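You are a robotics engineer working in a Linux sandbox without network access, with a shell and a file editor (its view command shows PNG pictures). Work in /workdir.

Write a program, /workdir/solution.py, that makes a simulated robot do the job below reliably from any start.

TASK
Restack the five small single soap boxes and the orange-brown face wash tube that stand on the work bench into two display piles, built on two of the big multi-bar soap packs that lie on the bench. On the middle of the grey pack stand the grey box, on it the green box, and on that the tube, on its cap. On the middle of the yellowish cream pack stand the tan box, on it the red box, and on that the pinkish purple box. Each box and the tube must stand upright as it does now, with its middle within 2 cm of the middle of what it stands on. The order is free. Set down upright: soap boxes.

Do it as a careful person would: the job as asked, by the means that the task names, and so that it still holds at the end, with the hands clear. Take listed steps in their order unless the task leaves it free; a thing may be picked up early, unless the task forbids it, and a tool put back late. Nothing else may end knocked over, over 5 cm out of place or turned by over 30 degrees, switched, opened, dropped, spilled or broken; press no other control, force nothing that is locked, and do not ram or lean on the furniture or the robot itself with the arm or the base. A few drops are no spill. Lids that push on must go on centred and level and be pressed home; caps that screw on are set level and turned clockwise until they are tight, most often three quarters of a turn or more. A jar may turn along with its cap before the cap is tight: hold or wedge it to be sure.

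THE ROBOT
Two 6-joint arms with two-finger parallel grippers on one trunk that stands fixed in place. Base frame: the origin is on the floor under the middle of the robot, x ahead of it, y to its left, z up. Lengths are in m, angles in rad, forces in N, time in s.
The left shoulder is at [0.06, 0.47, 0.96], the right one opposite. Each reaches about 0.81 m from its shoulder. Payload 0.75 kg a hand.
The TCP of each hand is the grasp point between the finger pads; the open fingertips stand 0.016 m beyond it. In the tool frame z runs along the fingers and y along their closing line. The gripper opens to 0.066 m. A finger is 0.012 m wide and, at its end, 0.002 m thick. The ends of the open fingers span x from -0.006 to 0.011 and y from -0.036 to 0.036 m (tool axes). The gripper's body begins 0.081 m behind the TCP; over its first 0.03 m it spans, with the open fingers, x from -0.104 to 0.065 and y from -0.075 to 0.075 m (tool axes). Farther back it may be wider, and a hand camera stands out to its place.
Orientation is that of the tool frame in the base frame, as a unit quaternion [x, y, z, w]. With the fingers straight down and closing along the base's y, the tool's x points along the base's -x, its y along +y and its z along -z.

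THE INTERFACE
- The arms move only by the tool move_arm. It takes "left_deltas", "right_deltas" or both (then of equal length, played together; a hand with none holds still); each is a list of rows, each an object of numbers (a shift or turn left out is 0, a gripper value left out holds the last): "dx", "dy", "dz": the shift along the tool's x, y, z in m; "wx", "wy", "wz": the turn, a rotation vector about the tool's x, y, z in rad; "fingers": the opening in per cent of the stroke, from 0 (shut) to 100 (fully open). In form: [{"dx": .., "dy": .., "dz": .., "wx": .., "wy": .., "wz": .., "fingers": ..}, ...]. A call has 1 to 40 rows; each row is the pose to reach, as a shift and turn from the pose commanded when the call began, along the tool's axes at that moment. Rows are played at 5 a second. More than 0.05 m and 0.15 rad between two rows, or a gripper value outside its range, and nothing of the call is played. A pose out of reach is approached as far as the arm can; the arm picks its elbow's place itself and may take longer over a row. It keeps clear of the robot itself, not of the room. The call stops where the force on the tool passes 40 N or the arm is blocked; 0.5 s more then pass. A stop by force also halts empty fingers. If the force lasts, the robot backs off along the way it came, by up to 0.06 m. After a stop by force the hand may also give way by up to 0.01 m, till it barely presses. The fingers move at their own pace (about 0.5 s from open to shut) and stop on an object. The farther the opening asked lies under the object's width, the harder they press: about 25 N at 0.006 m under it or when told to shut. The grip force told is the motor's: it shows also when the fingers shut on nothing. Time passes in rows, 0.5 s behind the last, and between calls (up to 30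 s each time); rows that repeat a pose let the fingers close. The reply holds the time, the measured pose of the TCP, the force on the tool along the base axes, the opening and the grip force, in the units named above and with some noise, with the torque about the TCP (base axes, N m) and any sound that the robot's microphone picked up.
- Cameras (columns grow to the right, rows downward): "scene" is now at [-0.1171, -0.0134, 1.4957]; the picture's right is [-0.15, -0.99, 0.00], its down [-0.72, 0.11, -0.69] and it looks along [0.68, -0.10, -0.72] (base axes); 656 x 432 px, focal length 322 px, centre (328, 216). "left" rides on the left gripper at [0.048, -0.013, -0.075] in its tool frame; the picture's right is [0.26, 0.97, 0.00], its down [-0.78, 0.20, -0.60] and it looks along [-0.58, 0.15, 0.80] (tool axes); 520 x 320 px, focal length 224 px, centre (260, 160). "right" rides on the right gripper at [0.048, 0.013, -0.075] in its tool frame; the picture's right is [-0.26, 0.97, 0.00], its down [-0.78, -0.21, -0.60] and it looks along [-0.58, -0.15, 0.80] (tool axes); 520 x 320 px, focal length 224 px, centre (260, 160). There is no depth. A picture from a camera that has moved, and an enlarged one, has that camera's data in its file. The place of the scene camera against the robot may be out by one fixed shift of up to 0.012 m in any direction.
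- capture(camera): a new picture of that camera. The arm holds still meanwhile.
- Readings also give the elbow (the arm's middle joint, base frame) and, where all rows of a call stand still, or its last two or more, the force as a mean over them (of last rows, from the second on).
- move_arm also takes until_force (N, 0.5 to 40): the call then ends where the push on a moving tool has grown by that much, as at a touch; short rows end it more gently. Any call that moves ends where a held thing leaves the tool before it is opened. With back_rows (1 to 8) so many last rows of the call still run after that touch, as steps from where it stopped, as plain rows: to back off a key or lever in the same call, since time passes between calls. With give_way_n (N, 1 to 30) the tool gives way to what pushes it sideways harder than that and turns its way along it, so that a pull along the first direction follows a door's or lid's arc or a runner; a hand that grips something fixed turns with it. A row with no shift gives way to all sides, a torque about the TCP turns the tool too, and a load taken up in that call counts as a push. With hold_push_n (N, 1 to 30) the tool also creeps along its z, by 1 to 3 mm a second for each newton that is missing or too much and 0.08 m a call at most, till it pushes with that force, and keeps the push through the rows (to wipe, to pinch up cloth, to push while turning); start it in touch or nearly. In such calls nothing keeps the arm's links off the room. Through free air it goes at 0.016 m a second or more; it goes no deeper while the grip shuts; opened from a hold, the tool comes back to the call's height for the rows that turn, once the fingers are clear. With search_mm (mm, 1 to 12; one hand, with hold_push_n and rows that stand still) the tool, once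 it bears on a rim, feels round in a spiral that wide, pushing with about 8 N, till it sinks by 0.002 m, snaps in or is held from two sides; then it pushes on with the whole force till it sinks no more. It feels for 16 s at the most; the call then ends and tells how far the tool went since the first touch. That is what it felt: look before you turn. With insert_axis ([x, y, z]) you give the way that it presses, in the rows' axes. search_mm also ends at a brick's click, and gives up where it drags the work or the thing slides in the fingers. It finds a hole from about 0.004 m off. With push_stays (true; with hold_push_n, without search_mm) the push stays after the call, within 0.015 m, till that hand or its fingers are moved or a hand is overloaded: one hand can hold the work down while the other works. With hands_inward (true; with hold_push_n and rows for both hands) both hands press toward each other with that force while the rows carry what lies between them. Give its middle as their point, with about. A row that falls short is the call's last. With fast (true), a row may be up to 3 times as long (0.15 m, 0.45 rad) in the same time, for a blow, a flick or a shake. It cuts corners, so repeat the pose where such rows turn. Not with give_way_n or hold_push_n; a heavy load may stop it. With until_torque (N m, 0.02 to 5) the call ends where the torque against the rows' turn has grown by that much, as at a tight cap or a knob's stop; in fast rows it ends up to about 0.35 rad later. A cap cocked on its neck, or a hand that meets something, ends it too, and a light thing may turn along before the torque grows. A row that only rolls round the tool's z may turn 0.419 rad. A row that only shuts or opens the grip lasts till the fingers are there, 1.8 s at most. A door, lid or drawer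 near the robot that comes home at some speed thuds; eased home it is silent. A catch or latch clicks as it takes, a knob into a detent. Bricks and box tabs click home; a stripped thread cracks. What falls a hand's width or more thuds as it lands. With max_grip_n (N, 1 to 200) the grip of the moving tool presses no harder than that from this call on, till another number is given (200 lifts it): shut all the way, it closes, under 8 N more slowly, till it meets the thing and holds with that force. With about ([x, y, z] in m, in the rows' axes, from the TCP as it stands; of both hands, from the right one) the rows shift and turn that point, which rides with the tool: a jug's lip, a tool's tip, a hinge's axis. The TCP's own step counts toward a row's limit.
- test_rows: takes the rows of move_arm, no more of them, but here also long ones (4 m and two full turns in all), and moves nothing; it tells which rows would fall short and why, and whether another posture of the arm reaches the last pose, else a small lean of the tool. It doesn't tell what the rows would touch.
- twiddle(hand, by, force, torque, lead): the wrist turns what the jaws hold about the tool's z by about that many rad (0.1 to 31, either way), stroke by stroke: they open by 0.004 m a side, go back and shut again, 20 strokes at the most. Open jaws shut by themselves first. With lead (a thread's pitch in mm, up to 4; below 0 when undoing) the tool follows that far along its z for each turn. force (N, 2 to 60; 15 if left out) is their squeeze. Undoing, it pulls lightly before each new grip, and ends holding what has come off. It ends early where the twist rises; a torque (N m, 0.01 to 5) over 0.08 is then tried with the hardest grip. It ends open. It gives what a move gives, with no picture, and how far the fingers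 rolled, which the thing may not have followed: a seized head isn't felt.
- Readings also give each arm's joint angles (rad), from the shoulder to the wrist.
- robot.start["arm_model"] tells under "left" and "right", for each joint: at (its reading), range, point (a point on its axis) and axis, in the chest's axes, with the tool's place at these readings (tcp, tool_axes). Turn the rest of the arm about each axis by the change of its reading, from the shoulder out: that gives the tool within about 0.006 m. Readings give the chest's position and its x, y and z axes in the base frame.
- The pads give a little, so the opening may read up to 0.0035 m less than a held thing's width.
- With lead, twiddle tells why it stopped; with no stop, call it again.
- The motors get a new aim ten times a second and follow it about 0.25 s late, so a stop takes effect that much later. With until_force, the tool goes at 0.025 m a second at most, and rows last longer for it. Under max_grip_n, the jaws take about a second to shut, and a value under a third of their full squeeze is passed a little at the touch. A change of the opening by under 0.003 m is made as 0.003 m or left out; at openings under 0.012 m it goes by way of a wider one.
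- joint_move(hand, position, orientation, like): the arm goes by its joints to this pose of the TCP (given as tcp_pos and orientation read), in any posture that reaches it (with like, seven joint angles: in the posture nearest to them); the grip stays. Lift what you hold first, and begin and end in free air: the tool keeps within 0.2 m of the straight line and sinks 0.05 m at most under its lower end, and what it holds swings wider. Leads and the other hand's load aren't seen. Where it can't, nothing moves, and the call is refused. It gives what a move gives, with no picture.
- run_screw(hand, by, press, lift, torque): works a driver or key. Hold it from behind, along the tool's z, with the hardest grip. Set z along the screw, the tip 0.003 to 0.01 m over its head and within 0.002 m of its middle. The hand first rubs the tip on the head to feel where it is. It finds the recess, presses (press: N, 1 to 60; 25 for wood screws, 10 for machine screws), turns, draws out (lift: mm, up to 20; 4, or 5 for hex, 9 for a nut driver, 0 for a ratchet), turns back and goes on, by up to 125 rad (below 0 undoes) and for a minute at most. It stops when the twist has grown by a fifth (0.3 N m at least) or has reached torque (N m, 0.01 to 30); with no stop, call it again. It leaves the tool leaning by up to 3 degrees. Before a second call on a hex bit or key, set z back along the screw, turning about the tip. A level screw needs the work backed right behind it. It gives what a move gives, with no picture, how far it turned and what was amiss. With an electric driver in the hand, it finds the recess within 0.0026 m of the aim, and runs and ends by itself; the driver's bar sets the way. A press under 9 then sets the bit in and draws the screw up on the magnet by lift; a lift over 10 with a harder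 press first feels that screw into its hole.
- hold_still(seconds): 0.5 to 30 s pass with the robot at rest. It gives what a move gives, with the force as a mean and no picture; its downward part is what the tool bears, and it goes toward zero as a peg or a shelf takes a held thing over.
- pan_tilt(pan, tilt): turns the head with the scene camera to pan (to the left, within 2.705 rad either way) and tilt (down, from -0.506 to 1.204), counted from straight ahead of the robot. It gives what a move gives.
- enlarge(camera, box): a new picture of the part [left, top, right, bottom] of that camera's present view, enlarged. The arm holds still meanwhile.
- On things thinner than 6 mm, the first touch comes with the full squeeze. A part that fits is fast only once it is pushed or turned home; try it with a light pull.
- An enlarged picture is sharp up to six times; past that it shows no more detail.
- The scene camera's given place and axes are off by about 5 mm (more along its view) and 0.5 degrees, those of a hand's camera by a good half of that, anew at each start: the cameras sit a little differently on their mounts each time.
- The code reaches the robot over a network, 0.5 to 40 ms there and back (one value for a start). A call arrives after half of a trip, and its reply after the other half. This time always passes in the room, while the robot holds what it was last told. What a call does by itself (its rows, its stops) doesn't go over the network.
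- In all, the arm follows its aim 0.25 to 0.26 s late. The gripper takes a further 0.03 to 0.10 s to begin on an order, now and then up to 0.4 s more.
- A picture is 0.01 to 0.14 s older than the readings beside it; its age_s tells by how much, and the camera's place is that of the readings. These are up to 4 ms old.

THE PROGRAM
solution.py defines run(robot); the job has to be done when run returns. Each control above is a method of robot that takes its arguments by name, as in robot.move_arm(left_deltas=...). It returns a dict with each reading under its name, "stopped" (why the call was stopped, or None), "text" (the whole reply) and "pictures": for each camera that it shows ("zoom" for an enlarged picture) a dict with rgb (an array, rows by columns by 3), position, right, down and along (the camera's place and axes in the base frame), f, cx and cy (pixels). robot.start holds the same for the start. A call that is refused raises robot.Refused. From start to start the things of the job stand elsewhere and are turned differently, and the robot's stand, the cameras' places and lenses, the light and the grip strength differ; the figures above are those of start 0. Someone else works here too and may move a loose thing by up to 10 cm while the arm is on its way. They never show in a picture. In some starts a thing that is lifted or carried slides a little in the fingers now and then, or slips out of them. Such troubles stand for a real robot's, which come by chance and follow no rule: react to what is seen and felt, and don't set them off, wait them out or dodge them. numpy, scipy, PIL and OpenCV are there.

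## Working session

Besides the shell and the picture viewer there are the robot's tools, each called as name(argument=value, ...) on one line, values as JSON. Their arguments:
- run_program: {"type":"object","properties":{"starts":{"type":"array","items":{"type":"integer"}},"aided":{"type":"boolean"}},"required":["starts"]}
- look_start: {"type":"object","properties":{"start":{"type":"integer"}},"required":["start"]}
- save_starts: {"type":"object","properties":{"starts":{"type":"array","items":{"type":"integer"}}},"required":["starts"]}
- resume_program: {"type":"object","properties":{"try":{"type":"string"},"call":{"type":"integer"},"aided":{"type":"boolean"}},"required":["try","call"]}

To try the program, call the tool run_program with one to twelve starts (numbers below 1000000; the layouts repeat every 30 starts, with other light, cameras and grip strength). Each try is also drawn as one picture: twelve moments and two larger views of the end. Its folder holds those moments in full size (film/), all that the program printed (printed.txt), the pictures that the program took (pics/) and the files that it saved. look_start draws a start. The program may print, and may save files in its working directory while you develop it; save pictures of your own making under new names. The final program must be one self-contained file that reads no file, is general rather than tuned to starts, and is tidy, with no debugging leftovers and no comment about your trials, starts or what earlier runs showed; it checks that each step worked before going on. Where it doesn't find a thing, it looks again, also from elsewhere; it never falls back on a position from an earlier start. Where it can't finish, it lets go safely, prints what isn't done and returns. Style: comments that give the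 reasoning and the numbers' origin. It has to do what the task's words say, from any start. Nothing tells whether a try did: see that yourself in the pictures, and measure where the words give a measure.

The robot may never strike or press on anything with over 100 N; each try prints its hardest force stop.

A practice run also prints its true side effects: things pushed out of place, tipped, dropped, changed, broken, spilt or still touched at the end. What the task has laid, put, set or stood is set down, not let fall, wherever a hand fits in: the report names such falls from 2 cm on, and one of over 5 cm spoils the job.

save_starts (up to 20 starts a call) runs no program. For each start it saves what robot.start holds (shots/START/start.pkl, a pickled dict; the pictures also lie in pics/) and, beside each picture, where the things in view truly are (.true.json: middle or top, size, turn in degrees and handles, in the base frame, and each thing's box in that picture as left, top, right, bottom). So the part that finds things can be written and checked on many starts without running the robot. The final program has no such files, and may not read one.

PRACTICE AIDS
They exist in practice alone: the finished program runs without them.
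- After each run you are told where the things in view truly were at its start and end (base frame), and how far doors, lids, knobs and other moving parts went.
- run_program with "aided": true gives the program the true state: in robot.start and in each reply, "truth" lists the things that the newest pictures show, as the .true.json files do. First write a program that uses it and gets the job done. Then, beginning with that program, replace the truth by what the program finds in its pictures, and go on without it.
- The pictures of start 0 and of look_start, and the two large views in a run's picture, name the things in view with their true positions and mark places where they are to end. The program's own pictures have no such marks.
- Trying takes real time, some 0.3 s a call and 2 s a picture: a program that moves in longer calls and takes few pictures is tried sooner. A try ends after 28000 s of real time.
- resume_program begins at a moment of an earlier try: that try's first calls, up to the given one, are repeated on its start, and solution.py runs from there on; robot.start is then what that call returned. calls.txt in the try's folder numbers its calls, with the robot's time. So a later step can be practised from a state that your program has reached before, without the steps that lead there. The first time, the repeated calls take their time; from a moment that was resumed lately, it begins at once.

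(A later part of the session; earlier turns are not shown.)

```bash
cd /workdir && cat src/35_scene.py
```

```text
# ---------------------------------------------------------------- the bench as the head sees it

HEAD_TILT = 0.8                         # centres the reachable part of the bench
CELL = 0.01
MAP_X, MAP_Y = np.arange(0.1, 1.0, CELL), np.arange(-0.95, 0.95, CELL)
CELLS = grid(MAP_X, MAP_Y, BENCH_Z + np.arange(30) * CELL).reshape(len(MAP_X), len(MAP_Y), -1, 3)
MID_BENCH = np.array([0.47, 0.0, BENCH_Z])
FOUND = 0.78    # score for outline, colours and print: true finds reach 0.8 to 1.8, look-alikes 0.5 to 0.75


class Scene:
    """Where the job's things are, what else is on the bench, and the pictures that tell."""

    def __init__(self, robot, arms):
        self.robot, self.arms = robot, arms
        self.things = job_things()
        self.correction = np.eye(4)     # of the scene camera's given pose
        self.white = self.plain = self.on_bench = None
        self.filled = self.clutter = self.was_bare = None
        self.walls = BENCH_Y

    def placed(self, but=None):
        return [(thing, thing.pose) for thing in self.things.values()
                if thing.pose is not None and thing is not but]

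    def obstacles(self, but=None):
        """As placed, but a thing that is not found may still be where it was last."""
        return self.placed(but) + [(thing, thing.last) for thing in self.missing()
                                   if thing.last is not None and thing is not but]

    def missing(self):
        return [thing for thing in self.things.values() if thing.pose is None]

    def view(self, picture):
        view = View(picture, self.correction, self.white)
        for arm in self.arms:
            arm.mask_in(view)
        return view

    def aim_head(self):
        self.robot.pan_tilt(pan=0.0, tilt=HEAD_TILT)
        self.robot.hold_still(seconds=0.5)
        self.plain = self.view(self.robot.capture(camera="scene")["pictures"]["scene"])

    def enlarged(self, middle, width):
        size = np.array([width, width * self.plain.size[1] / self.plain.size[0]])
        corner = np.round(np.clip(middle - size / 2, 0, self.plain.size - size))
        box = np.r_[corner, corner + np.round(size)]
        return self.robot.enlarge(camera="scene", box=[int(side) for side in box])["pictures"]["zoom"]

    def close_up(self, thing, pose, margin=0.02):
        """The thing and margin around it, enlarged by up to six times."""
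        pixels = self.plain.project(apply(pose, thing.shape.corners))
        size = np.ptp(pixels, axis=0) + 2 * margin * self.plain.scale(pose[:3, 3])
        width = max(110, int(size[0]), int(size[1] * self.plain.size[0] / self.plain.size[1]))
        return self.view(self.enlarged((pixels.min(0) + pixels.max(0)) / 2, width))

    def overview(self):
        """A strip across the whole bench, joined from three enlargements."""
        row = self.plain.project(MID_BENCH + 0.02 * UP)[1]
        tiles = [self.enlarged(np.array([column, row]), 287) for column in (143.5, 325.5, 507.5)]
        lefts = [int(round(tiles[0]["cx"] - tile["cx"])) for tile in tiles]
        height, width = tiles[0]["rgb"].shape[:2]
        strip = np.zeros((height, lefts[-1] + width, 3), np.uint8)
        for left, tile in zip(lefts, tiles):
            strip[:, left:left + width] = tile["rgb"]
        view = self.view(dict(tiles[0], rgb=strip))
        self.white = view.white
        return view

    def map_bench(self, view):
        """The bench's outline is the hull of the bare patches that reach into the work area."""
        pixels = view.project(CELLS[:, :, 0])
        bare = sample(view.bare(view.scale(MID_BENCH)), pixels) * view.holds(pixels)
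        patches = cv2.morphologyEx(bare, cv2.MORPH_OPEN, square(3))
        _, labels = cv2.connectedComponents(patches, connectivity=4)
        middle = labels[np.ix_((MAP_X > 0.45) & (MAP_X < 0.7), np.abs(MAP_Y) < 0.55)]
        large = [label for label in np.unique(middle[middle > 0]) if (middle == label).sum() > 40]
        if not large:
            raise Trouble("the bench is not in sight")
        cells = np.argwhere(np.isin(labels, large))
        self.walls = MAP_Y[cells[:, 1].min()], MAP_Y[cells[:, 1].max()]
        cells = np.r_[cells, np.c_[np.full(len(cells), len(MAP_X) - 1), cells[:, 1]]]   # it goes on behind
        hull = cv2.convexHull(cells[:, ::-1].astype(np.int32))
        self.on_bench = cv2.fillConvexPoly(np.zeros_like(bare), hull, 1)

    def map_clutter(self, view):
        """Mark the cells that other things may fill: columns up from the bench, as far as the line
        of sight keeps meeting something that is neither bare bench nor of the job. The job's
        things may hide the foot of a low one (10 cm); taller things would show beside them."""
        scale = view.scale(MID_BENCH)
        bare, ours = view.bare(scale), np.zeros(view.size[::-1], np.uint8)
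        room = cv2.erode(self.on_bench, square(7)) > 0
        for thing, pose in self.placed():
            cv2.fillConvexPoly(ours, silhouette(view, thing, pose), 1)
            room &= distance_to(thing, pose, CELLS[:, :, 2]) > 0.025
        ours = cv2.dilate(ours, square(0.024 * scale))      # with their shadows
        # Marks under 12 mm wide are scratches and stains.
        other = cv2.morphologyEx((1 - bare) * (1 - ours), cv2.MORPH_OPEN, square(0.012 * scale))
        pixels = view.project(CELLS)
        met, hidden = sample(other, pixels) > 0, sample(ours, pixels) > 0
        met &= np.logical_and.accumulate(met | hidden, axis=2) & room[..., None]
        met[..., 10:] &= met[..., :1]
        filled = np.logical_or.accumulate(met[..., ::-1], axis=2)[..., ::-1]
        # What was seen empty stays so, unless something has been put there or has gone astray.
        if self.filled is not None and not self.missing():
            come = cv2.morphologyEx((met[..., 0] & self.was_bare).astype(np.uint8), cv2.MORPH_OPEN, square(2))
            filled &= self.filled | (cv2.dilate(come, square(3)) > 0)[..., None]
        self.was_bare = sample(bare, pixels[:, :, 0]) > 0
        self.set_clutter(filled)

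    def carve(self, view, scale):
        """A hand's camera looks from the side, and shows many of those cells to be empty."""
        cells = CELLS[self.filled]
        pixels = view.project(cells)
        empty = sample(cv2.erode(view.bare(scale), square(0.008 * scale)), pixels) * view.holds(pixels) > 0
        filled = self.filled.copy()
        filled[self.filled] = ~empty | (norm(cells - view.eye) > 0.4)
        self.set_clutter(np.logical_and.accumulate(filled, axis=2))

    def set_clutter(self, filled):
        """Keep the distance to the nearest filled cell, for each cell of the room over the bench."""
        self.filled = filled
        empty = np.pad(~filled, ((0, 0), (0, 0), (0, 20)), constant_values=True)
        self.clutter = (distance_transform_edt(empty) - 1) * CELL

    def look_up(self, table, points):
        """The entries of a table over MAP_X, MAP_Y (and the heights) at these points."""
        cells = np.round((points - [MAP_X[0], MAP_Y[0], BENCH_Z]) / CELL).astype(int)[..., :table.ndim]
        return table[tuple(np.moveaxis(np.clip(cells, 0, np.array(table.shape) - 1), -1, 0))]

    def bench_places(self):
        places = grid(np.arange(*BENCH_X, 0.007), np.arange(*BENCH_Y, 0.007), [BENCH_Z])
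        return places[self.look_up(self.on_bench, places) > 0]

    def haunts(self, thing, view, closer):
        """Pictures, ways to rest and places in which to seek a thing: on the bench and on what
        stands near its last place, upright first and then knocked over."""
        places = self.bench_places()
        levels = [(view, places[view.holds(view.project(places))])]
        for other, where in self.placed(thing):
            near = thing.last is None or norm((where - thing.last)[:2, 3]) < 0.2
            if near and not (other.is_tube or thing.is_pack):
                top = where[:3, 3] + rest_height(other, -where[:3, :3]) * UP
                levels.append((closer(thing, frame(top + thing.size[2] / 2 * UP), 0.05),
                               top + grid(span(0.05, 0.005), span(0.05, 0.005), [0])))
        return [(view, lie, places) for lie in thing.lies for view, places in levels]

    def find(self, thing, haunts, closer):
        """Seek the thing and check the likeliest places in the views that closer gives.
        Sets its pose, or None; returns the view that showed it."""
        known, found = self.placed(thing), [(FOUND, None, None)]
        for view, rest, places in haunts:
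            results = search(view, thing, rest, places, known)
            for score, pose in results[:2]:
                if score > max(results[0][0] - 0.15, FOUND / 2):
                    view = closer(thing, pose)
                    found.append((*recognise(view, thing, pose, known), view))
            if max(result[0] for result in found) > 1.1:        # beyond doubt
                break
        _, thing.pose, view = max(found, key=lambda result: result[0])
        return view

    def find_again(self, thing, view, closer):
        """Seek a thing that has gone astray. It may have turned, so its print is learnt anew."""
        view = self.find(thing, self.haunts(thing, view, closer), closer)
        if view is None:
            return
        thing.sharpness[:] = 0
        if thing.is_box:
            # A box that was only shifted is still upright; of one that fell, its label has to tell.
            if tilt(thing.pose) > 3:
                thing.turn_over()
            last = thing.pose if thing.last is None else thing.last
            if max(tilt(last), tilt(thing.pose)) > 0.3 or last[2, 3] - thing.position[2] > 0.02:
                thing.way_up_known = False
        self.study(view, thing)

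    def study(self, view, thing):
        """Learn from a view of the thing which way up it is, if that is in doubt, and its print."""
        others = self.placed(thing)
        if not thing.way_up_known:
            lead = way_up(view, thing, others)
            thing.way_up_known = abs(lead) > 0.06
            if lead < -0.06:
                thing.turn_over()
        learn_print(view, thing, thing.pose, others)

    def calibrate(self, views):
        """The camera's height and level are given some 10 mm and 0.5 degrees off, which would
        skew the piles. The boxes' known size and upright stand show both errors."""
        things = [thing for thing, _ in self.placed() if thing.is_box]
        eye = self.plain.eye

        def moved(values):      # the bench as seen from the given pose of the camera
            return nudge(np.eye(4), np.r_[0, 0, values[:3], 0], eye)

        def stands(values):
            return [nudge(thing.pose, slide(step)) for thing, step in zip(things, values[3:].reshape(-1, 3))]

        values = fit([(views[thing.name], thing, self.placed(thing)) for thing in things],
                     lambda values: [moved(values) @ pose for pose in stands(values)],
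                     np.r_[0.008, 0.004, 0.004, np.tile([0.03, 0.03, 0.1], len(things))],
                     reaches=(0.002, 0.0012, 0.001, 0.001))
        change = np.linalg.inv(moved(values))
        self.correction = change @ self.correction
        for view in [self.plain, *views.values()]:
            view.pose = change @ view.pose
        for thing, pose in self.placed():
            middle = apply(change, thing.position[None])[0]
            ray = middle - self.plain.eye
            thing.pose = frame(middle + ray * (pose[2, 3] - middle[2]) / ray[2], pose[:3, :3])
        return change

    def first_survey(self):
        """Find everything standing upright, true the camera, and learn the things' print."""
        overview = self.overview()
        self.map_bench(overview)
        haunts = [(overview, np.eye(3), self.bench_places())]
        views = {name: self.find(thing, haunts, self.close_up) for name, thing in self.things.items()}
        views = {name: view for name, view in views.items() if self.things[name].pose is not None}
        overview.pose = self.calibrate(views) @ overview.pose
        for name, view in views.items():
            thing = self.things[name]
            thing.pose = settle_on_level(view, thing, thing.pose, self.placed(thing))
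            learn_print(view, thing, thing.pose, self.placed(thing))
        self.map_bench(overview)
        self.map_clutter(overview)

    def still_there(self, thing):
        """The evidence of a close-up that the thing is where it was; its pose is refined then.
        A thing that is hidden gets the benefit of the doubt."""
        view = self.close_up(thing, thing.pose)
        belief, area, pose = verify(view, thing, self.placed(thing))
        if belief > CONFIRMED and area > 1.5e-3:
            thing.pose = pose
            self.study(view, thing)
        return belief if area > 6e-4 else CONFIRMED

    def check_near(self, point, reach, but=None):
        """Make sure that nothing that stood within reach of the point has been moved meanwhile.
        After two false alarms over a thing, it is the arm's shadow rather than the thing."""
        for thing, pose in self.placed(but):
            near = norm((pose[:3, 3] - point)[:2]) < reach
            if near and thing.alarms < 2 and self.still_there(thing) < REFUTED:
                thing.alarms += 1
                raise Trouble(f"the {thing.name} is no longer where it was")

    def refresh(self, but=None):
        """Check on every thing, and seek anew those that are not where they were, from below up."""
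        for thing, _ in self.placed(but):
            if self.still_there(thing) < CONFIRMED:
                thing.lose()
        overview = self.overview()
        for thing in sorted(self.missing(), key=lambda thing: 0 if thing.last is None else thing.last[2, 3]):
            self.find_again(thing, overview, self.close_up)
        if but is None:     # else an arm is over the bench
            self.map_clutter(overview)
```

```bash
cd /workdir && cat src/60_handling.py
```

```text
# ---------------------------------------------------------------- taking up and setting down

EMPTY = 0.003       # fingers that shut further hold nothing, not even the tube by its crimp


def heading_of(hand):
    return np.arctan2(-hand[0, 1], hand[1, 1])


class Hand:
    """One arm at work: it looks, grasps, carries and sets down, and checks each of these."""

    def __init__(self, arm, scene):
        self.arm, self.scene = arm, scene
        self.planner = Planner(arm, scene)
        self.load = self.held = None        # the thing in the fingers, and its pose in the tool frame
        self.looks = self.seeks = 0         # how often it has looked to true itself up, and to seek
        # Over its own shoulder the hand is out of the head's view of the bench.
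        self.home = frame(arm.links.shoulder + [0.2, 0, 0.2], tool_axes(0, 0))

    def route(self, goal):
        pace = 0.04 if self.load is None else 0.025     # a row lasts 0.2 s
        route = self.planner.route(self.arm.pose, goal, self.load, self.held, pace)
        if route is None:
            raise Trouble(f"the {self.arm.side} hand finds no free way")
        return route

    def route_over(self, stand):
        return self.route(shifted(stand, HOVER * UP) @ np.linalg.inv(self.held))

    def park(self):
        if norm(self.arm.pose[:3, 3] - self.home[:3, 3]) > 0.04:
            self.arm.follow(self.route(self.home), learn=False)     # folded up, it sags less than at work
            self.arm.anchor()

    def edge_away(self):
        """Go 5 cm straight, whichever way leaves the most room."""
        arm, hand = self.arm, self.arm.pose

        def room(way):
            poses = np.array([shifted(hand, far * way) for far in (0.015, 0.03, 0.05)])
            strain, points, radii = arm.body(poses, arm.width)
            gaps = self.planner.gaps(points, radii, self.scene.obstacles())[0]
            return gaps.sum() - max(strain.max() - 1, 0)

        ways = unit(np.array([-hand[:3, 2], UP, UP - hand[:3, 2], self.home[:3, 3] - hand[:3, 3]]))
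        arm.straight(shifted(hand, 0.05 * max(ways, key=room)), learn=False)

    def sight(self, thing, wide=False):
        """Find the thing with the hand's camera, and from that where the hand truly is; False if
        it isn't there. If wide, the other things in the picture help to fix the hand's turn."""
        arm, placed = self.arm, self.scene.placed
        view, hand, spread = arm.view(), arm.pose, arm.spread()
        camera, middle, found = view.pose, hand[:3, 3], []
        things = [thing] + [other for other, _ in placed(thing) if wide
                            and norm(other.position - view.eye) < 0.5
                            and view.holds(view.project(other.position))]

        def poses_of(step):
            return [nudge(other.pose, step, middle) for other in things]

        for lead in things[:3]:
            view.pose = camera
            reach = min(0.05, 2 * (spread[:3].max() + spread[3:].max() * norm(lead.position - middle)))
            seen = track(view, lead, lead.pose, reach, placed(lead), spread, middle)
            step = difference(lead.pose, seen, middle)
            for reaches in ((0.006, 0.003), (0.0015, 0.001)) * wide:
                pairs = list(zip(things, poses_of(step)))
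                sights = [(view, other, [pair for pair in pairs if pair[0] is not other]) for other in things]
                step = fit(sights, poses_of, spread, step, reaches)
            change = np.linalg.inv(nudge(np.eye(4), step, middle))
            view.pose = change @ camera
            beliefs, areas = np.array([evidence(view, one, one.pose, placed(one)) for one in things]).T
            found.append((np.average(beliefs, weights=areas + 1e-6), beliefs[0], change))
            if found[-1][0] > CERTAIN:
                break
        _, belief, change = max(found, key=lambda result: result[0])
        if belief < CONFIRMED:
            return False
        # From close by, the tube's smooth side tells little of how far off and how tilted it is.
        noise = doubt(0.001, 0.005) if len(things) > 1 else doubt(0.001, 0.015) * (6 if thing.is_tube else 1)
        arm.locate(difference(hand, change @ hand), noise)
        view.pose = change @ camera
        learn_print(view, thing, thing.pose, placed(thing))
        if wide:
            self.scene.carve(view, view.scale(thing.position))
        return True

    def look_at(self, thing, heading, lean=0.4):
        self.arm.follow(self.route(self.planner.viewpoint(thing.position, heading, lean, 0.11, thing)))
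        self.scene.check_near(thing.position, NEAR)
        if self.sight(thing, wide=True):
            return True
        self.arm.distrust()
        return False

    def true_up(self):
        """Looks at boxes from three sides set the joints' zeros apart, so that the hand's pose
        is known to about 2 mm and half a degree wherever it goes."""
        shoulder = self.arm.links.shoulder
        boxes = [thing for thing, _ in self.scene.placed() if thing.is_box]
        while self.looks < 3:
            if not boxes:
                raise Trouble(f"the {self.arm.side} hand's camera can't make out any box")
            swing, lean, distance = ((0.9, 0.3, 0.4), (0.0, 0.8, 0.6), (-0.9, 0.5, 0.45))[self.looks]
            box = min(boxes, key=lambda box: abs(norm(box.position - shoulder) - distance))
            if self.look_at(box, bearing(box.position - shoulder) + swing * np.sign(shoulder[1]), lean):
                self.looks += 1
            else:
                boxes.remove(box)

    def seek(self, thing):
        """Look for a thing that the head can't see, from higher than the tube and each time from
        another side. For one that was never seen, the hand goes over its half of the bench."""
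        shoulder = self.arm.links.shoulder
        swing, y = np.sign(shoulder[1]) * np.array([(-0.5, 0.1), (0.5, 0.3), (0.0, 0.5)][self.seeks % 3])
        self.seeks += 1
        place = (MID_BENCH[0], y) if thing.last is None else thing.last[:2, 3]
        target = np.r_[place, BENCH_Z + 0.03]
        outlook = self.planner.viewpoint(target, bearing(target - shoulder) + swing, 0.35, 0.22)
        self.arm.follow(self.route(outlook))
        view = self.arm.view()
        self.scene.find_again(thing, view, lambda *_: view)
        thing.alarms = 2        # the head, which could not find it, won't confirm it either

    def check_load(self):
        """See how the load sits in the fingers, and return how far (m) it has slid or swung. The
        hand's camera is too near the tube to see that; where the head can't either, this is None."""
        arm, thing, hand = self.arm, self.load, self.arm.pose
        if arm.width < EMPTY:
            raise Trouble(f"the {thing.name} has slipped out")
        thing.pose = hand @ self.held
        looks = [(arm.view(), [])] if thing.is_box else []
        looks.append((self.scene.close_up(thing, thing.pose, 0.035), self.scene.placed(thing)))
        results = track_in_hand(looks, thing, hand, self.held)
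        disputed = any(belief < REFUTED and area > 2e-3 for belief, area, _ in results)
        for (view, others), (belief, area, pose) in zip(looks, results):
            slid = norm(apply(pose, thing.shape.corners) - apply(thing.pose, thing.shape.corners)).max()
            needed = CERTAIN if disputed else 0.6 if slid > 0.008 else CONFIRMED
            firm = thing.is_tube or norm(difference(thing.pose, pose)[3:]) < 0.35
            if firm and belief > needed and area > (1e-3 if others else 6e-4):      # the head is farther off
                thing.pose, self.held = pose, np.linalg.inv(hand) @ pose
                learn_print(view, thing, pose, others)
                return slid
        if thing.is_box:
            raise Dangling(f"the {thing.name} is no longer firm in the fingers")
        return None

    def watch_load(self):
        """Find the load with the head's camera, which also shows what it is to stand on."""
        arm, thing, hand = self.arm, self.load, self.arm.pose
        if thing.is_tube:       # check_load has just done so
            return
        guess, others = hand @ self.held, self.scene.placed(thing)
        view = self.scene.close_up(thing, guess)
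        pose = track(view, thing, guess, 0.008, others, arm.spread())
        belief, area = evidence(view, thing, pose, others)
        if belief > CONFIRMED and area > 1e-3:
            arm.locate(difference(guess, pose, hand[:3, 3]), doubt(0.0015, 0.012))
        thing.pose = arm.pose @ self.held

    def scoop(self, thing, goal):
        """A box that lies flat leaves the open fingers 1 mm a side. With the hand rolled, one
        finger comes down 6 mm beside it and pushes it a little; then the other swings down over
        its edge. The hand rolls to the side where it has more room."""
        path = [(0.006, 0.036, 0.25), (0.006, 0.017, 0.25), (-0.003, 0.017, 0.25),
                (-0.005, 0.017, 0.0), (-0.005, 0.0, 0.0)]

        def stops(across):
            tip = goal[:3, 3] + across * STROKE / 2 + 0.016 * goal[:3, 2]
            return np.array([nudge(goal, np.r_[out * across + rise * UP, roll * np.cross(UP, across)], tip)
                             for out, rise, roll in path])

        def room(poses):
            strain, points, radii = self.arm.body(poses[:3], STROKE)
            gaps = self.planner.gaps(points, radii, self.scene.obstacles(thing))
            return np.min(gaps) - 0.02 * strain.max() ** 4

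        for stop in max(stops(goal[:3, 1]), stops(-goal[:3, 1]), key=room):
            self.arm.straight(stop, 0.008)
            self.arm.settle(stop)

    def close_in(self, thing, grasp):
        """From BACK before the grasp, bring the fingers around the thing, looking on the way."""
        arm, tight = self.arm, thing.is_box and abs(grasp[2, 1]) > 0.5
        self.scene.check_near(thing.position, NEAR)
        for back in (0.04, 0.04) if tight else (0.04, 0.0, 0.0):
            # Either camera's word will do: the head's only refines less.
            if not self.sight(thing) and self.scene.still_there(thing) <= CONFIRMED:
                raise Trouble(f"neither camera shows the {thing.name} in its place")
            stop = thing.pose @ grasp @ frame((0, 0, -back))
            if norm(stop[:3, 3] - arm.pose[:3, 3]) > 0.01:
                arm.straight(stop)
            arm.settle(stop, 0.002 + back / 40)
        if tight:
            self.scoop(thing, thing.pose @ grasp)

    def pick(self, thing, grasp, opening):
        """Take the thing up. If it slides toward the fingertips as it is lifted, set it back and
        take hold again."""
        arm = self.arm
        for retries in (2, 1, 0):
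            arm.opening, stand = opening, thing.pose
            arm.follow(self.route(stand @ grasp @ frame((0, 0, -BACK))))
            self.close_in(thing, grasp)
            arm.grip(0.0)
            self.load, self.held = thing, np.linalg.inv(arm.pose) @ thing.pose
            try:
                self.check_load()
                arm.straight(shifted(arm.pose, (LIFT + 0.004) * UP), 0.007)     # the load makes the arm sag
                if (self.check_load() or 0) < 0.015 or not retries:
                    return
                self.put(stand)
            except Dangling:
                self.abandon()      # its old place is right below
                raise

    def shove(self, thing, contact, opening, stand):
        """Move the thing along the bench to the stand, with the fingertips."""
        arm, start, way = self.arm, thing.pose @ contact, stand[:3, 3] - thing.position
        arm.opening = opening
        arm.follow(self.route(start @ frame((0, 0, -BACK))))
        self.scene.check_near(thing.position, NEAR)
        arm.settle(start @ frame((0, 0, -0.025)))
        arm.straight(start, 0.006, learn=False)
        arm.follow([shifted(start, share * way) for share in np.linspace(0, 1, 20)], learn=False)
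        thing.pose = stand
        arm.straight(arm.pose @ frame((0, 0, -BACK)))
        self.edge_away()        # the fingers need more room to open again

    def carry(self, stand):
        """Bring the load over the stand. False if it has shifted so far that this needs a new plan."""
        arm, thing = self.arm, self.load
        route = self.route_over(stand)
        # It is checked once more before it comes over anything, in case it hangs lower by then.
        apart = norm((route @ self.held)[:, :2, 3] - stand[:2, 3])
        far = np.flatnonzero(apart > min(0.11, apart[0] - 0.005))
        if len(far) > 4 and apart[0] > 0.03:
            arm.follow(self.route(route[far[-1]]))
            if (self.check_load() or 0) > 0.005:
                return False
            route = self.route(route[-1])
        arm.follow(route)
        slid = self.check_load()
        if slid is None:
            raise Trouble(f"no camera shows how the {thing.name} is held")
        return slid < 0.012

    def put(self, stand):
        """Lower the load from over the stand until it rests there, let go and draw back."""
        arm, thing = self.arm, self.load
        for height in (0.02, 0.007):
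            if thing.position[2] - stand[2, 3] > height - 0.005:
                self.watch_load()
                goal = shifted(stand, height * UP) @ np.linalg.inv(self.held)
                arm.straight(goal, 0.006)
                arm.settle(goal)
                self.check_load()
        self.scene.check_near(stand[:3, 3], 0.03, thing)
        self.watch_load()
        goal = stand @ np.linalg.inv(self.held)
        arm.settle(shifted(goal, 0.006 * UP))
        self.touch_down(goal, 0.02)
        thing.pose = stand
        self.let_go()

    def touch_down(self, start, most):
        """Lower the hand from start until the load rests, or by most. The force reading is
        mostly friction; the touch shows as the hand falling behind its aim."""
        for depth in np.arange(0, most, 0.003):
            self.arm.straight(shifted(start, -depth * UP), 0.004, learn=False)
            if self.arm.pose[2, 3] - start[2, 3] + depth > 0.005:
                return

    def let_go(self):
        arm = self.arm
        arm.grip(min(STROKE, arm.width + 0.022))
        self.load = None
        arm.straight(arm.pose @ frame((0, 0, -BACK)))
        arm.opening = STROKE

    def withdraw(self):
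        """Take the hand home, unless it holds something. A load that has slipped out is given
        room as if it stood right below, until it has been found."""
        arm, thing = self.arm, self.load
        if thing is not None:
            if arm.width >= EMPTY:
                return
            below = arm.pose @ self.held
            thing.pose = shifted(below, -min(0.05, below[2, 3] - BENCH_Z - thing.size[2] / 2) * UP)
            thing.lose()
            self.load = None
        for _ in range(3):
            _, points, radii = arm.body(arm.pose[None], arm.width)
            roomy = self.planner.gaps(points, radii, self.scene.obstacles())[0][0] > 0.012
            if roomy and self.planner.route(arm.pose, self.home) is not None:
                break
            self.edge_away()
        arm.opening = STROKE
        self.park()

    def abandon(self):
        """Set the load down on whatever is below it, by touch alone."""
        self.touch_down(self.arm.pose, self.arm.pose[2, 3] - BENCH_Z - 0.016)
        self.load.pose = self.arm.pose @ self.held
        self.let_go()
```

```bash
cd /workdir && cat src/70_job.py
```

```text
# ---------------------------------------------------------------- the job

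PILES = (("grey pack", "grey box", "green box", "tube"), ("cream pack", "tan box", "red box", "purple box"))
CENTRED = 0.012     # of the 2 cm allowed; the rest is left for the error of seeing it
Plan = namedtuple("Plan", "cost hand thing grasp opening stands stand")
NO_PLAN = Plan(np.inf, *[None] * 6)


def offset(thing, support):
    """The thing's distance from the support's middle if its foot is level with that top, else infinite."""
    if thing is support or thing.pose is None or support.pose is None:
        return np.inf
    foot = thing.position[2] - rest_height(thing, thing.pose[:3, :3])
    top = support.position[2] + rest_height(support, -support.pose[:3, :3])
    return norm((thing.position - support.position)[:2]) if abs(foot - top) < 0.012 else np.inf


def stands_on(thing, support):
    return offset(thing, support) < CENTRED and tilt(thing.pose) < 0.1


def dearer(plan, cost):
    return plan._replace(cost=plan.cost + cost)


def cheapest(plans):
    return min(plans, key=lambda plan: plan.cost, default=NO_PLAN)


class Job:
    def __init__(self, robot):
        self.scene = Scene(robot, [Arm(robot, side) for side in ("left", "right")])
        self.hands = [Hand(arm, self.scene) for arm in self.scene.arms]
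        self.piles = [[self.scene.things[name] for name in pile] for pile in PILES]
        self.setbacks = 0       # troubles since the last move that worked
        self.tried = []         # the plans begun since then
        self.moves = Counter()  # how often each thing has been moved

    def resting_on(self, support):
        """What is on top of the support. Packs and boxes are about as tall, so the nearest counts."""
        things = self.scene.things.values()
        return [thing for thing in things
                if offset(thing, support) == min(offset(thing, other) for other in things) < 0.075]

    def loose(self):
        return [thing for thing, _ in self.scene.placed() if on_bench(thing) and not thing.is_pack]

    def open_steps(self):
        """(level, thing, support) for the lowest thing of each pile that isn't in its place."""
        steps = [next(((level, thing, support) for level, (support, thing) in enumerate(zip(pile, pile[1:]))
                       if not stands_on(thing, support)), None) for pile in self.piles]
        return [step for step in steps if step]

    def pile_stands(self, thing, support, above=0.0):
        """Poses on or above the support's middle, and their costs: a box is steadiest in line
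        with a box, and must not catch on a neighbour that is taller than its support."""
        yaws = np.arange(48) * np.pi / 24
        middle = support.position + UP * ((support.size[2] + thing.size[2]) / 2 + above)
        stands = nudge(frame(middle, support.pose[:3, :3]), slide(np.c_[0 * yaws, 0 * yaws, yaws]))
        costs, spots = np.abs(np.sin(yaws)) * (thing.is_box and support.is_box), apply(stands, thing.spots)
        for other in self.loose():
            if other is not thing:
                costs += (short_of(0.015, distance_to(other, other.pose, spots).min(1)) / 0.002) ** 2
        return stands, costs

    def bench_stands(self, thing, rests=(np.eye(3),), claimed=()):
        """Poses on bare parts of the bench, out of the way of the piles and of the claimed balls,
        and their costs."""
        scene = self.scene
        places = grid(np.arange(0.28, 0.62, 0.03), np.arange(-0.56, 0.57, 0.04), [BENCH_Z + 0.01])
        room = np.minimum(scene.look_up(distance_transform_edt(scene.on_bench) * CELL, places),
                          scene.look_up(scene.clutter, places))
        for other, where in scene.obstacles(thing):
            room = np.minimum(room, distance_to(other, where, places) - 0.03 * other.is_pack)
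        cost = 30 * short_of(0.11, room) + 3 * norm((places - thing.position)[:, :2])
        for points, radii in claimed:
            apart = points - places[:, None]
            apart[..., 2] = np.maximum(apart[..., 2] - thing.size[2], 0)
            cost += 60 * short_of(0.07, (norm(apart) - radii).min(1))
        cost[room < 0.065] = np.inf
        chosen = peaks(-cost, places, 14 // len(rests), 0.055)
        yaws = np.arange(12) * np.pi / 6
        stands = [frame((*places[index, :2], BENCH_Z + rest_height(thing, rest)), turn(yaw * UP) @ rest)
                  for index in chosen for rest in rests for yaw in yaws]
        return np.reshape(stands, (-1, 4, 4)), np.repeat(cost[chosen], len(rests) * len(yaws))

    def plan(self, thing, stands, hands, without=None, grasps=None):
        """The least awkward way to bring the thing from where it is to one of the stands,
        supposing that without were out of the way."""
        others = [pair for pair in self.scene.obstacles(thing) if pair[0] is not without]
        grasps, best = grasps or grasps_of(thing), NO_PLAN
        for hand in hands:
            take = hand.planner.costs(thing, thing.pose[None], grasps, others)[0] + grasps[2]
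            for tried in self.tried:        # what has just failed is not done the same way again
                if tried.hand is hand and tried.thing is thing:
                    take += 3 * (np.linalg.norm(grasps[0] - tried.grasp, axis=(1, 2)) < 0.5)
            usable = np.flatnonzero(np.isfinite(take))
            leave = hand.planner.costs(thing, stands[0], [column[usable] for column in grasps], others, True)
            total = take[usable] + leave + stands[1][:, None]
            if total.min(initial=np.inf) < best.cost:
                row, column = np.unravel_index(total.argmin(), total.shape)
                best = Plan(total.min(), hand, thing, grasps[0][usable[column]], grasps[1][usable[column]],
                            stands, stands[0][row])
        return best

    def by_way_of(self, thing, stopovers, goals):
        """A move to one of the stopovers, with the cost of taking the thing on to the goals included."""
        grasps, others = grasps_of(thing), self.scene.obstacles(thing)
        onward = np.full(len(stopovers[0]), np.inf)
        for hand in self.hands:
            leave = hand.planner.costs(thing, goals[0], grasps, others, True) + goals[1][:, None] + grasps[2]
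            leave = leave.min(0, initial=np.inf)
            usable = np.flatnonzero(leave < leave.min() + 12)
            take = hand.planner.costs(thing, stopovers[0], [column[usable] for column in grasps], others)
            onward = np.minimum(onward, (take + leave[usable]).min(1, initial=np.inf))
        return self.plan(thing, (stopovers[0], stopovers[1] + onward), self.hands)

    def claims(self, but):
        """Balls over the room that the hands will need to take up the boxes that are still to be piled."""
        claimed = []
        for pack, *things in self.piles:
            for level, thing in enumerate(things):
                if thing.is_box and thing is not but and thing in self.loose() and pack.pose is not None:
                    goals = self.pile_stands(thing, pack, level * thing.size[2])
                    plan = self.plan(thing, goals, self.hands, but)
                    if np.isfinite(plan.cost):
                        poses = [pose @ plan.grasp @ frame((0, 0, -back))
                                 for pose in (thing.pose, plan.stand) for back in (0, BACK)]
                        _, points, radii = plan.hand.arm.body(np.array(poses), STROKE)
                        claimed.append((points.reshape(-1, 3), np.tile(radii, len(poses))))
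        return claimed

    def aside(self, thing):
        """A move that stands the thing on the bench, or first what lies on it. A hand turns a
        thing by a quarter at most, so a box that lies flat or upside down is stood on end first,
        and a tube whose cap points the wrong way is laid down the other way round."""
        for other in self.resting_on(thing):
            return self.aside(other)
        stands = self.bench_stands(thing, claimed=self.claims(thing))
        plan = self.plan(thing, stands, self.hands)
        if np.isfinite(plan.cost):
            return plan
        return self.by_way_of(thing, self.bench_stands(thing, thing.rests[1]), stands)

    def next_move(self, thing, support):
        """Straight to the pile if that is easy; else by way of the bench, with a new grasp;
        else whatever is in the way is set aside. Each extra move costs, the more so if repeated."""
        for other in self.resting_on(thing) + self.resting_on(support):
            if other is not thing:
                return self.aside(other)
        goals = self.pile_stands(thing, support)
        plans = [self.plan(thing, goals, self.hands)]
        if plans[0].cost > 7:
            upright = tilt(thing.pose) < 0.3
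            plan = self.by_way_of(thing, self.bench_stands(thing), goals) if upright else self.aside(thing)
            plans.append(dearer(plan, 3 + 2 * self.moves[thing]))
        for other in self.loose():
            least = cheapest(plans).cost
            if least > 12 and other is not thing and norm(other.position - thing.position) < 0.25:
                freed = self.plan(thing, goals, self.hands, other).cost + 5 + 4 * self.moves[other]
                if freed < least:
                    plans.append(dearer(self.aside(other), freed))
        return cheapest(plans)

    def shoves(self, thing, movable):
        """If the thing has come to lie where no grasp fits it, even with the movable things gone,
        the plans to shove it on until one does. It goes lengthwise, which doesn't tip it."""
        scene, grasps, axes = self.scene, grasps_of(thing), thing.pose[:3, :3]
        others, far = scene.obstacles(thing), np.arange(15) * 0.01

        def take(stands, others):
            return np.min([hand.planner.costs(thing, stands, grasps, others) for hand in self.hands], (0, 2))

        if np.isfinite(take(thing.pose[None], [pair for pair in others if pair[0] not in movable])[0]):
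            return
        along = unit(axes[:, np.argmax(thing.size * (np.abs(axes[2]) < 0.5))] * [1, 1, 0])
        for way in along, -along:
            stands = np.array([shifted(thing.pose, length * way) for length in far])
            spots = apply(stands, thing.spots)
            gaps = np.minimum(*self.hands[0].planner.gaps(spots, 0.0, others))
            # It may graze what it touches, but not press on into it, nor go over the bench's edge.
            free = (gaps > min(gaps[0], 0.004) - 0.004) & scene.look_up(scene.on_bench, spots).all(1)
            costs = np.where(np.logical_and.accumulate(free), take(stands, others) + 30 * far, np.inf)
            yield self.plan(thing, (stands, costs), self.hands, grasps=shoves_of(thing, way))

    def choose(self, steps):
        """The move that is best made next. Low levels go first, so that the arms need not
        pass tall piles, and the tube, which topples easily, comes last."""
        plans = []
        for _, thing, support in sorted(steps, key=lambda step: (step[1].is_tube, step[0])):
            enough = plans and plans[0].cost < (np.inf if thing.is_tube else 5)
            if thing.pose is not None and support.pose is not None and not enough:
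                plans.append(dearer(self.next_move(thing, support), 4 * len(plans)))
        return cheapest(plans)

    def approach(self, plan):
        """Bring the hand to where its own camera confirms the thing's place."""
        hand, thing = plan.hand, plan.thing
        heading, looks = heading_of(thing.pose @ plan.grasp), ((0, 0.4), (0.6, 0.7), (-0.6, 0.7))
        if not any(hand.look_at(thing, heading + swing, lean) for swing, lean in looks):
            hand.looks = 0
            thing.mistrust()
            raise Trouble(f"the hand's camera does not show the {thing.name} in its place")

    def move(self, plan):
        hand, thing = plan.hand, plan.thing
        try:
            self.approach(plan)
            better = self.plan(thing, plan.stands, [hand])      # that look has cleared up the clutter
            plan = better if np.isfinite(better.cost) else plan
        finally:
            self.tried.append(plan)
        hand.pick(thing, plan.grasp, plan.opening)
        self.moves[thing] += 1
        self.deliver(hand, plan.stands)

    def unwedge(self, movable=()):
        """Shove one thing free; False if there is none that needs it and allows it."""
        steady = [thing for thing in self.loose() if thing.is_box or tilt(thing.pose) > 0.5]
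        plan = cheapest(plan for thing in steady if self.moves[thing] < 6
                        for plan in self.shoves(thing, movable))
        if not np.isfinite(plan.cost):
            return False
        self.tried.append(plan)
        self.approach(plan)
        self.moves[plan.thing] += 1
        plan.hand.shove(plan.thing, plan.grasp, plan.opening, plan.stand)
        return True

    def best_stand(self, hand, stands):
        """The best of the stands for the way the load now sits in the fingers."""
        thing, others = hand.load, self.scene.obstacles(hand.load)
        grasp = np.linalg.inv(hand.held)[None], np.array([hand.arm.width + 0.022])
        costs = hand.planner.costs(thing, stands[0], grasp, others, True)[:, 0] + stands[1]
        if not np.isfinite(costs).any():
            raise Awkward(f"the {thing.name} can't be set down there as it is held")
        return stands[0][costs.argmin()]

    def deliver(self, hand, stands):
        for _ in range(4):
            stand = self.best_stand(hand, stands)
            if hand.carry(stand):
                self.scene.check_near(stand[:3, 3], NEAR, hand.load)
                return hand.put(stand)
        raise Trouble(f"the {hand.load.name} keeps sliding")

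    def havens(self, thing):
        """Stands for a load left over from trouble: on its pile if that is ready, else on the bench."""
        below = next(pile[:pile.index(thing)] for pile in self.piles if thing in pile)
        ready = below and below[0].pose is not None and all(map(stands_on, below[1:], below))
        if ready and self.resting_on(below[-1]) in ([], [thing]) and self.setbacks < 3:
            yield self.pile_stands(thing, below[-1])
        for rests in thing.rests:
            yield self.bench_stands(thing, rests)

    def unload(self, hand):
        """Set down a load left over from trouble; by touch if it dangles or nothing else has worked."""
        thing = hand.load
        if self.setbacks > 4:
            return hand.abandon()
        with suppress(Dangling):
            hand.check_load()
            self.scene.refresh(thing)
            for stands in self.havens(thing):
                with suppress(Awkward):
                    return self.deliver(hand, stands)
        # Hanging by a corner, a box reaches 6 cm lower than it did.
        hand.held = np.linalg.inv(hand.arm.pose) @ shifted(thing.pose, -0.06 * UP)
        with suppress(Awkward):
            hand.arm.follow(hand.route_over(self.best_stand(hand, self.bench_stands(thing))))
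        hand.abandon()

    def begin(self):
        """Draw the hands out of the head's view, high over everything, and find the things."""
        for hand in self.hands:
            hand.arm.anchor()
            hand.arm.straight(hand.home, 0.03, learn=False)
        self.scene.aim_head()
        self.scene.first_survey()

    def step(self):
        """One move of one thing. True if there was nothing left to do."""
        if self.scene.filled is None:
            self.begin()
        for hand in self.hands:
            hand.withdraw()
            if hand.load is not None:
                self.unload(hand)
                hand.withdraw()
        self.scene.refresh()
        if not self.open_steps():
            return True
        for hand in self.hands:
            hand.true_up()
            for thing in self.scene.missing():
                with suppress(Trouble):
                    hand.seek(thing)
            hand.withdraw()
        # What is wedged against a pack is freed first, while the pile there is still low.
        if self.open_steps() and not self.unwedge(movable=self.loose()):
            plan = self.choose(self.open_steps())
            if np.isfinite(plan.cost):
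                self.move(plan)
            elif not self.unwedge():
                for _, thing, _ in self.open_steps():
                    thing.mistrust()
                raise Trouble("nothing that is left can be found and reached")
        return False

    def give_up(self):
        for hand in self.hands:
            with suppress(Exception):       # one hand's trouble must not leave the other holding on
                if hand.load is not None and hand.arm.width >= EMPTY:
                    hand.abandon()
                hand.withdraw()
        for pile in self.piles:
            for support, thing in zip(pile, pile[1:]):
                if not stands_on(thing, support):
                    print(f"Not done: the {thing.name} is not seen to stand on the {support.name}.")

    def run(self):
        for _ in range(40):     # six moves do it if nothing is in the way and nothing slips
            try:
                if self.step():
                    print("Both piles stand.")
                    return
                self.setbacks, self.tried = 0, []
            except Exception as trouble:    # a refused call or a useless picture is trouble as well
                print(f"Trouble: {trouble}.")
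                self.setbacks += 1
                if self.setbacks > 6:
                    break
        self.give_up()


def run(robot):
    Job(robot).run()
```

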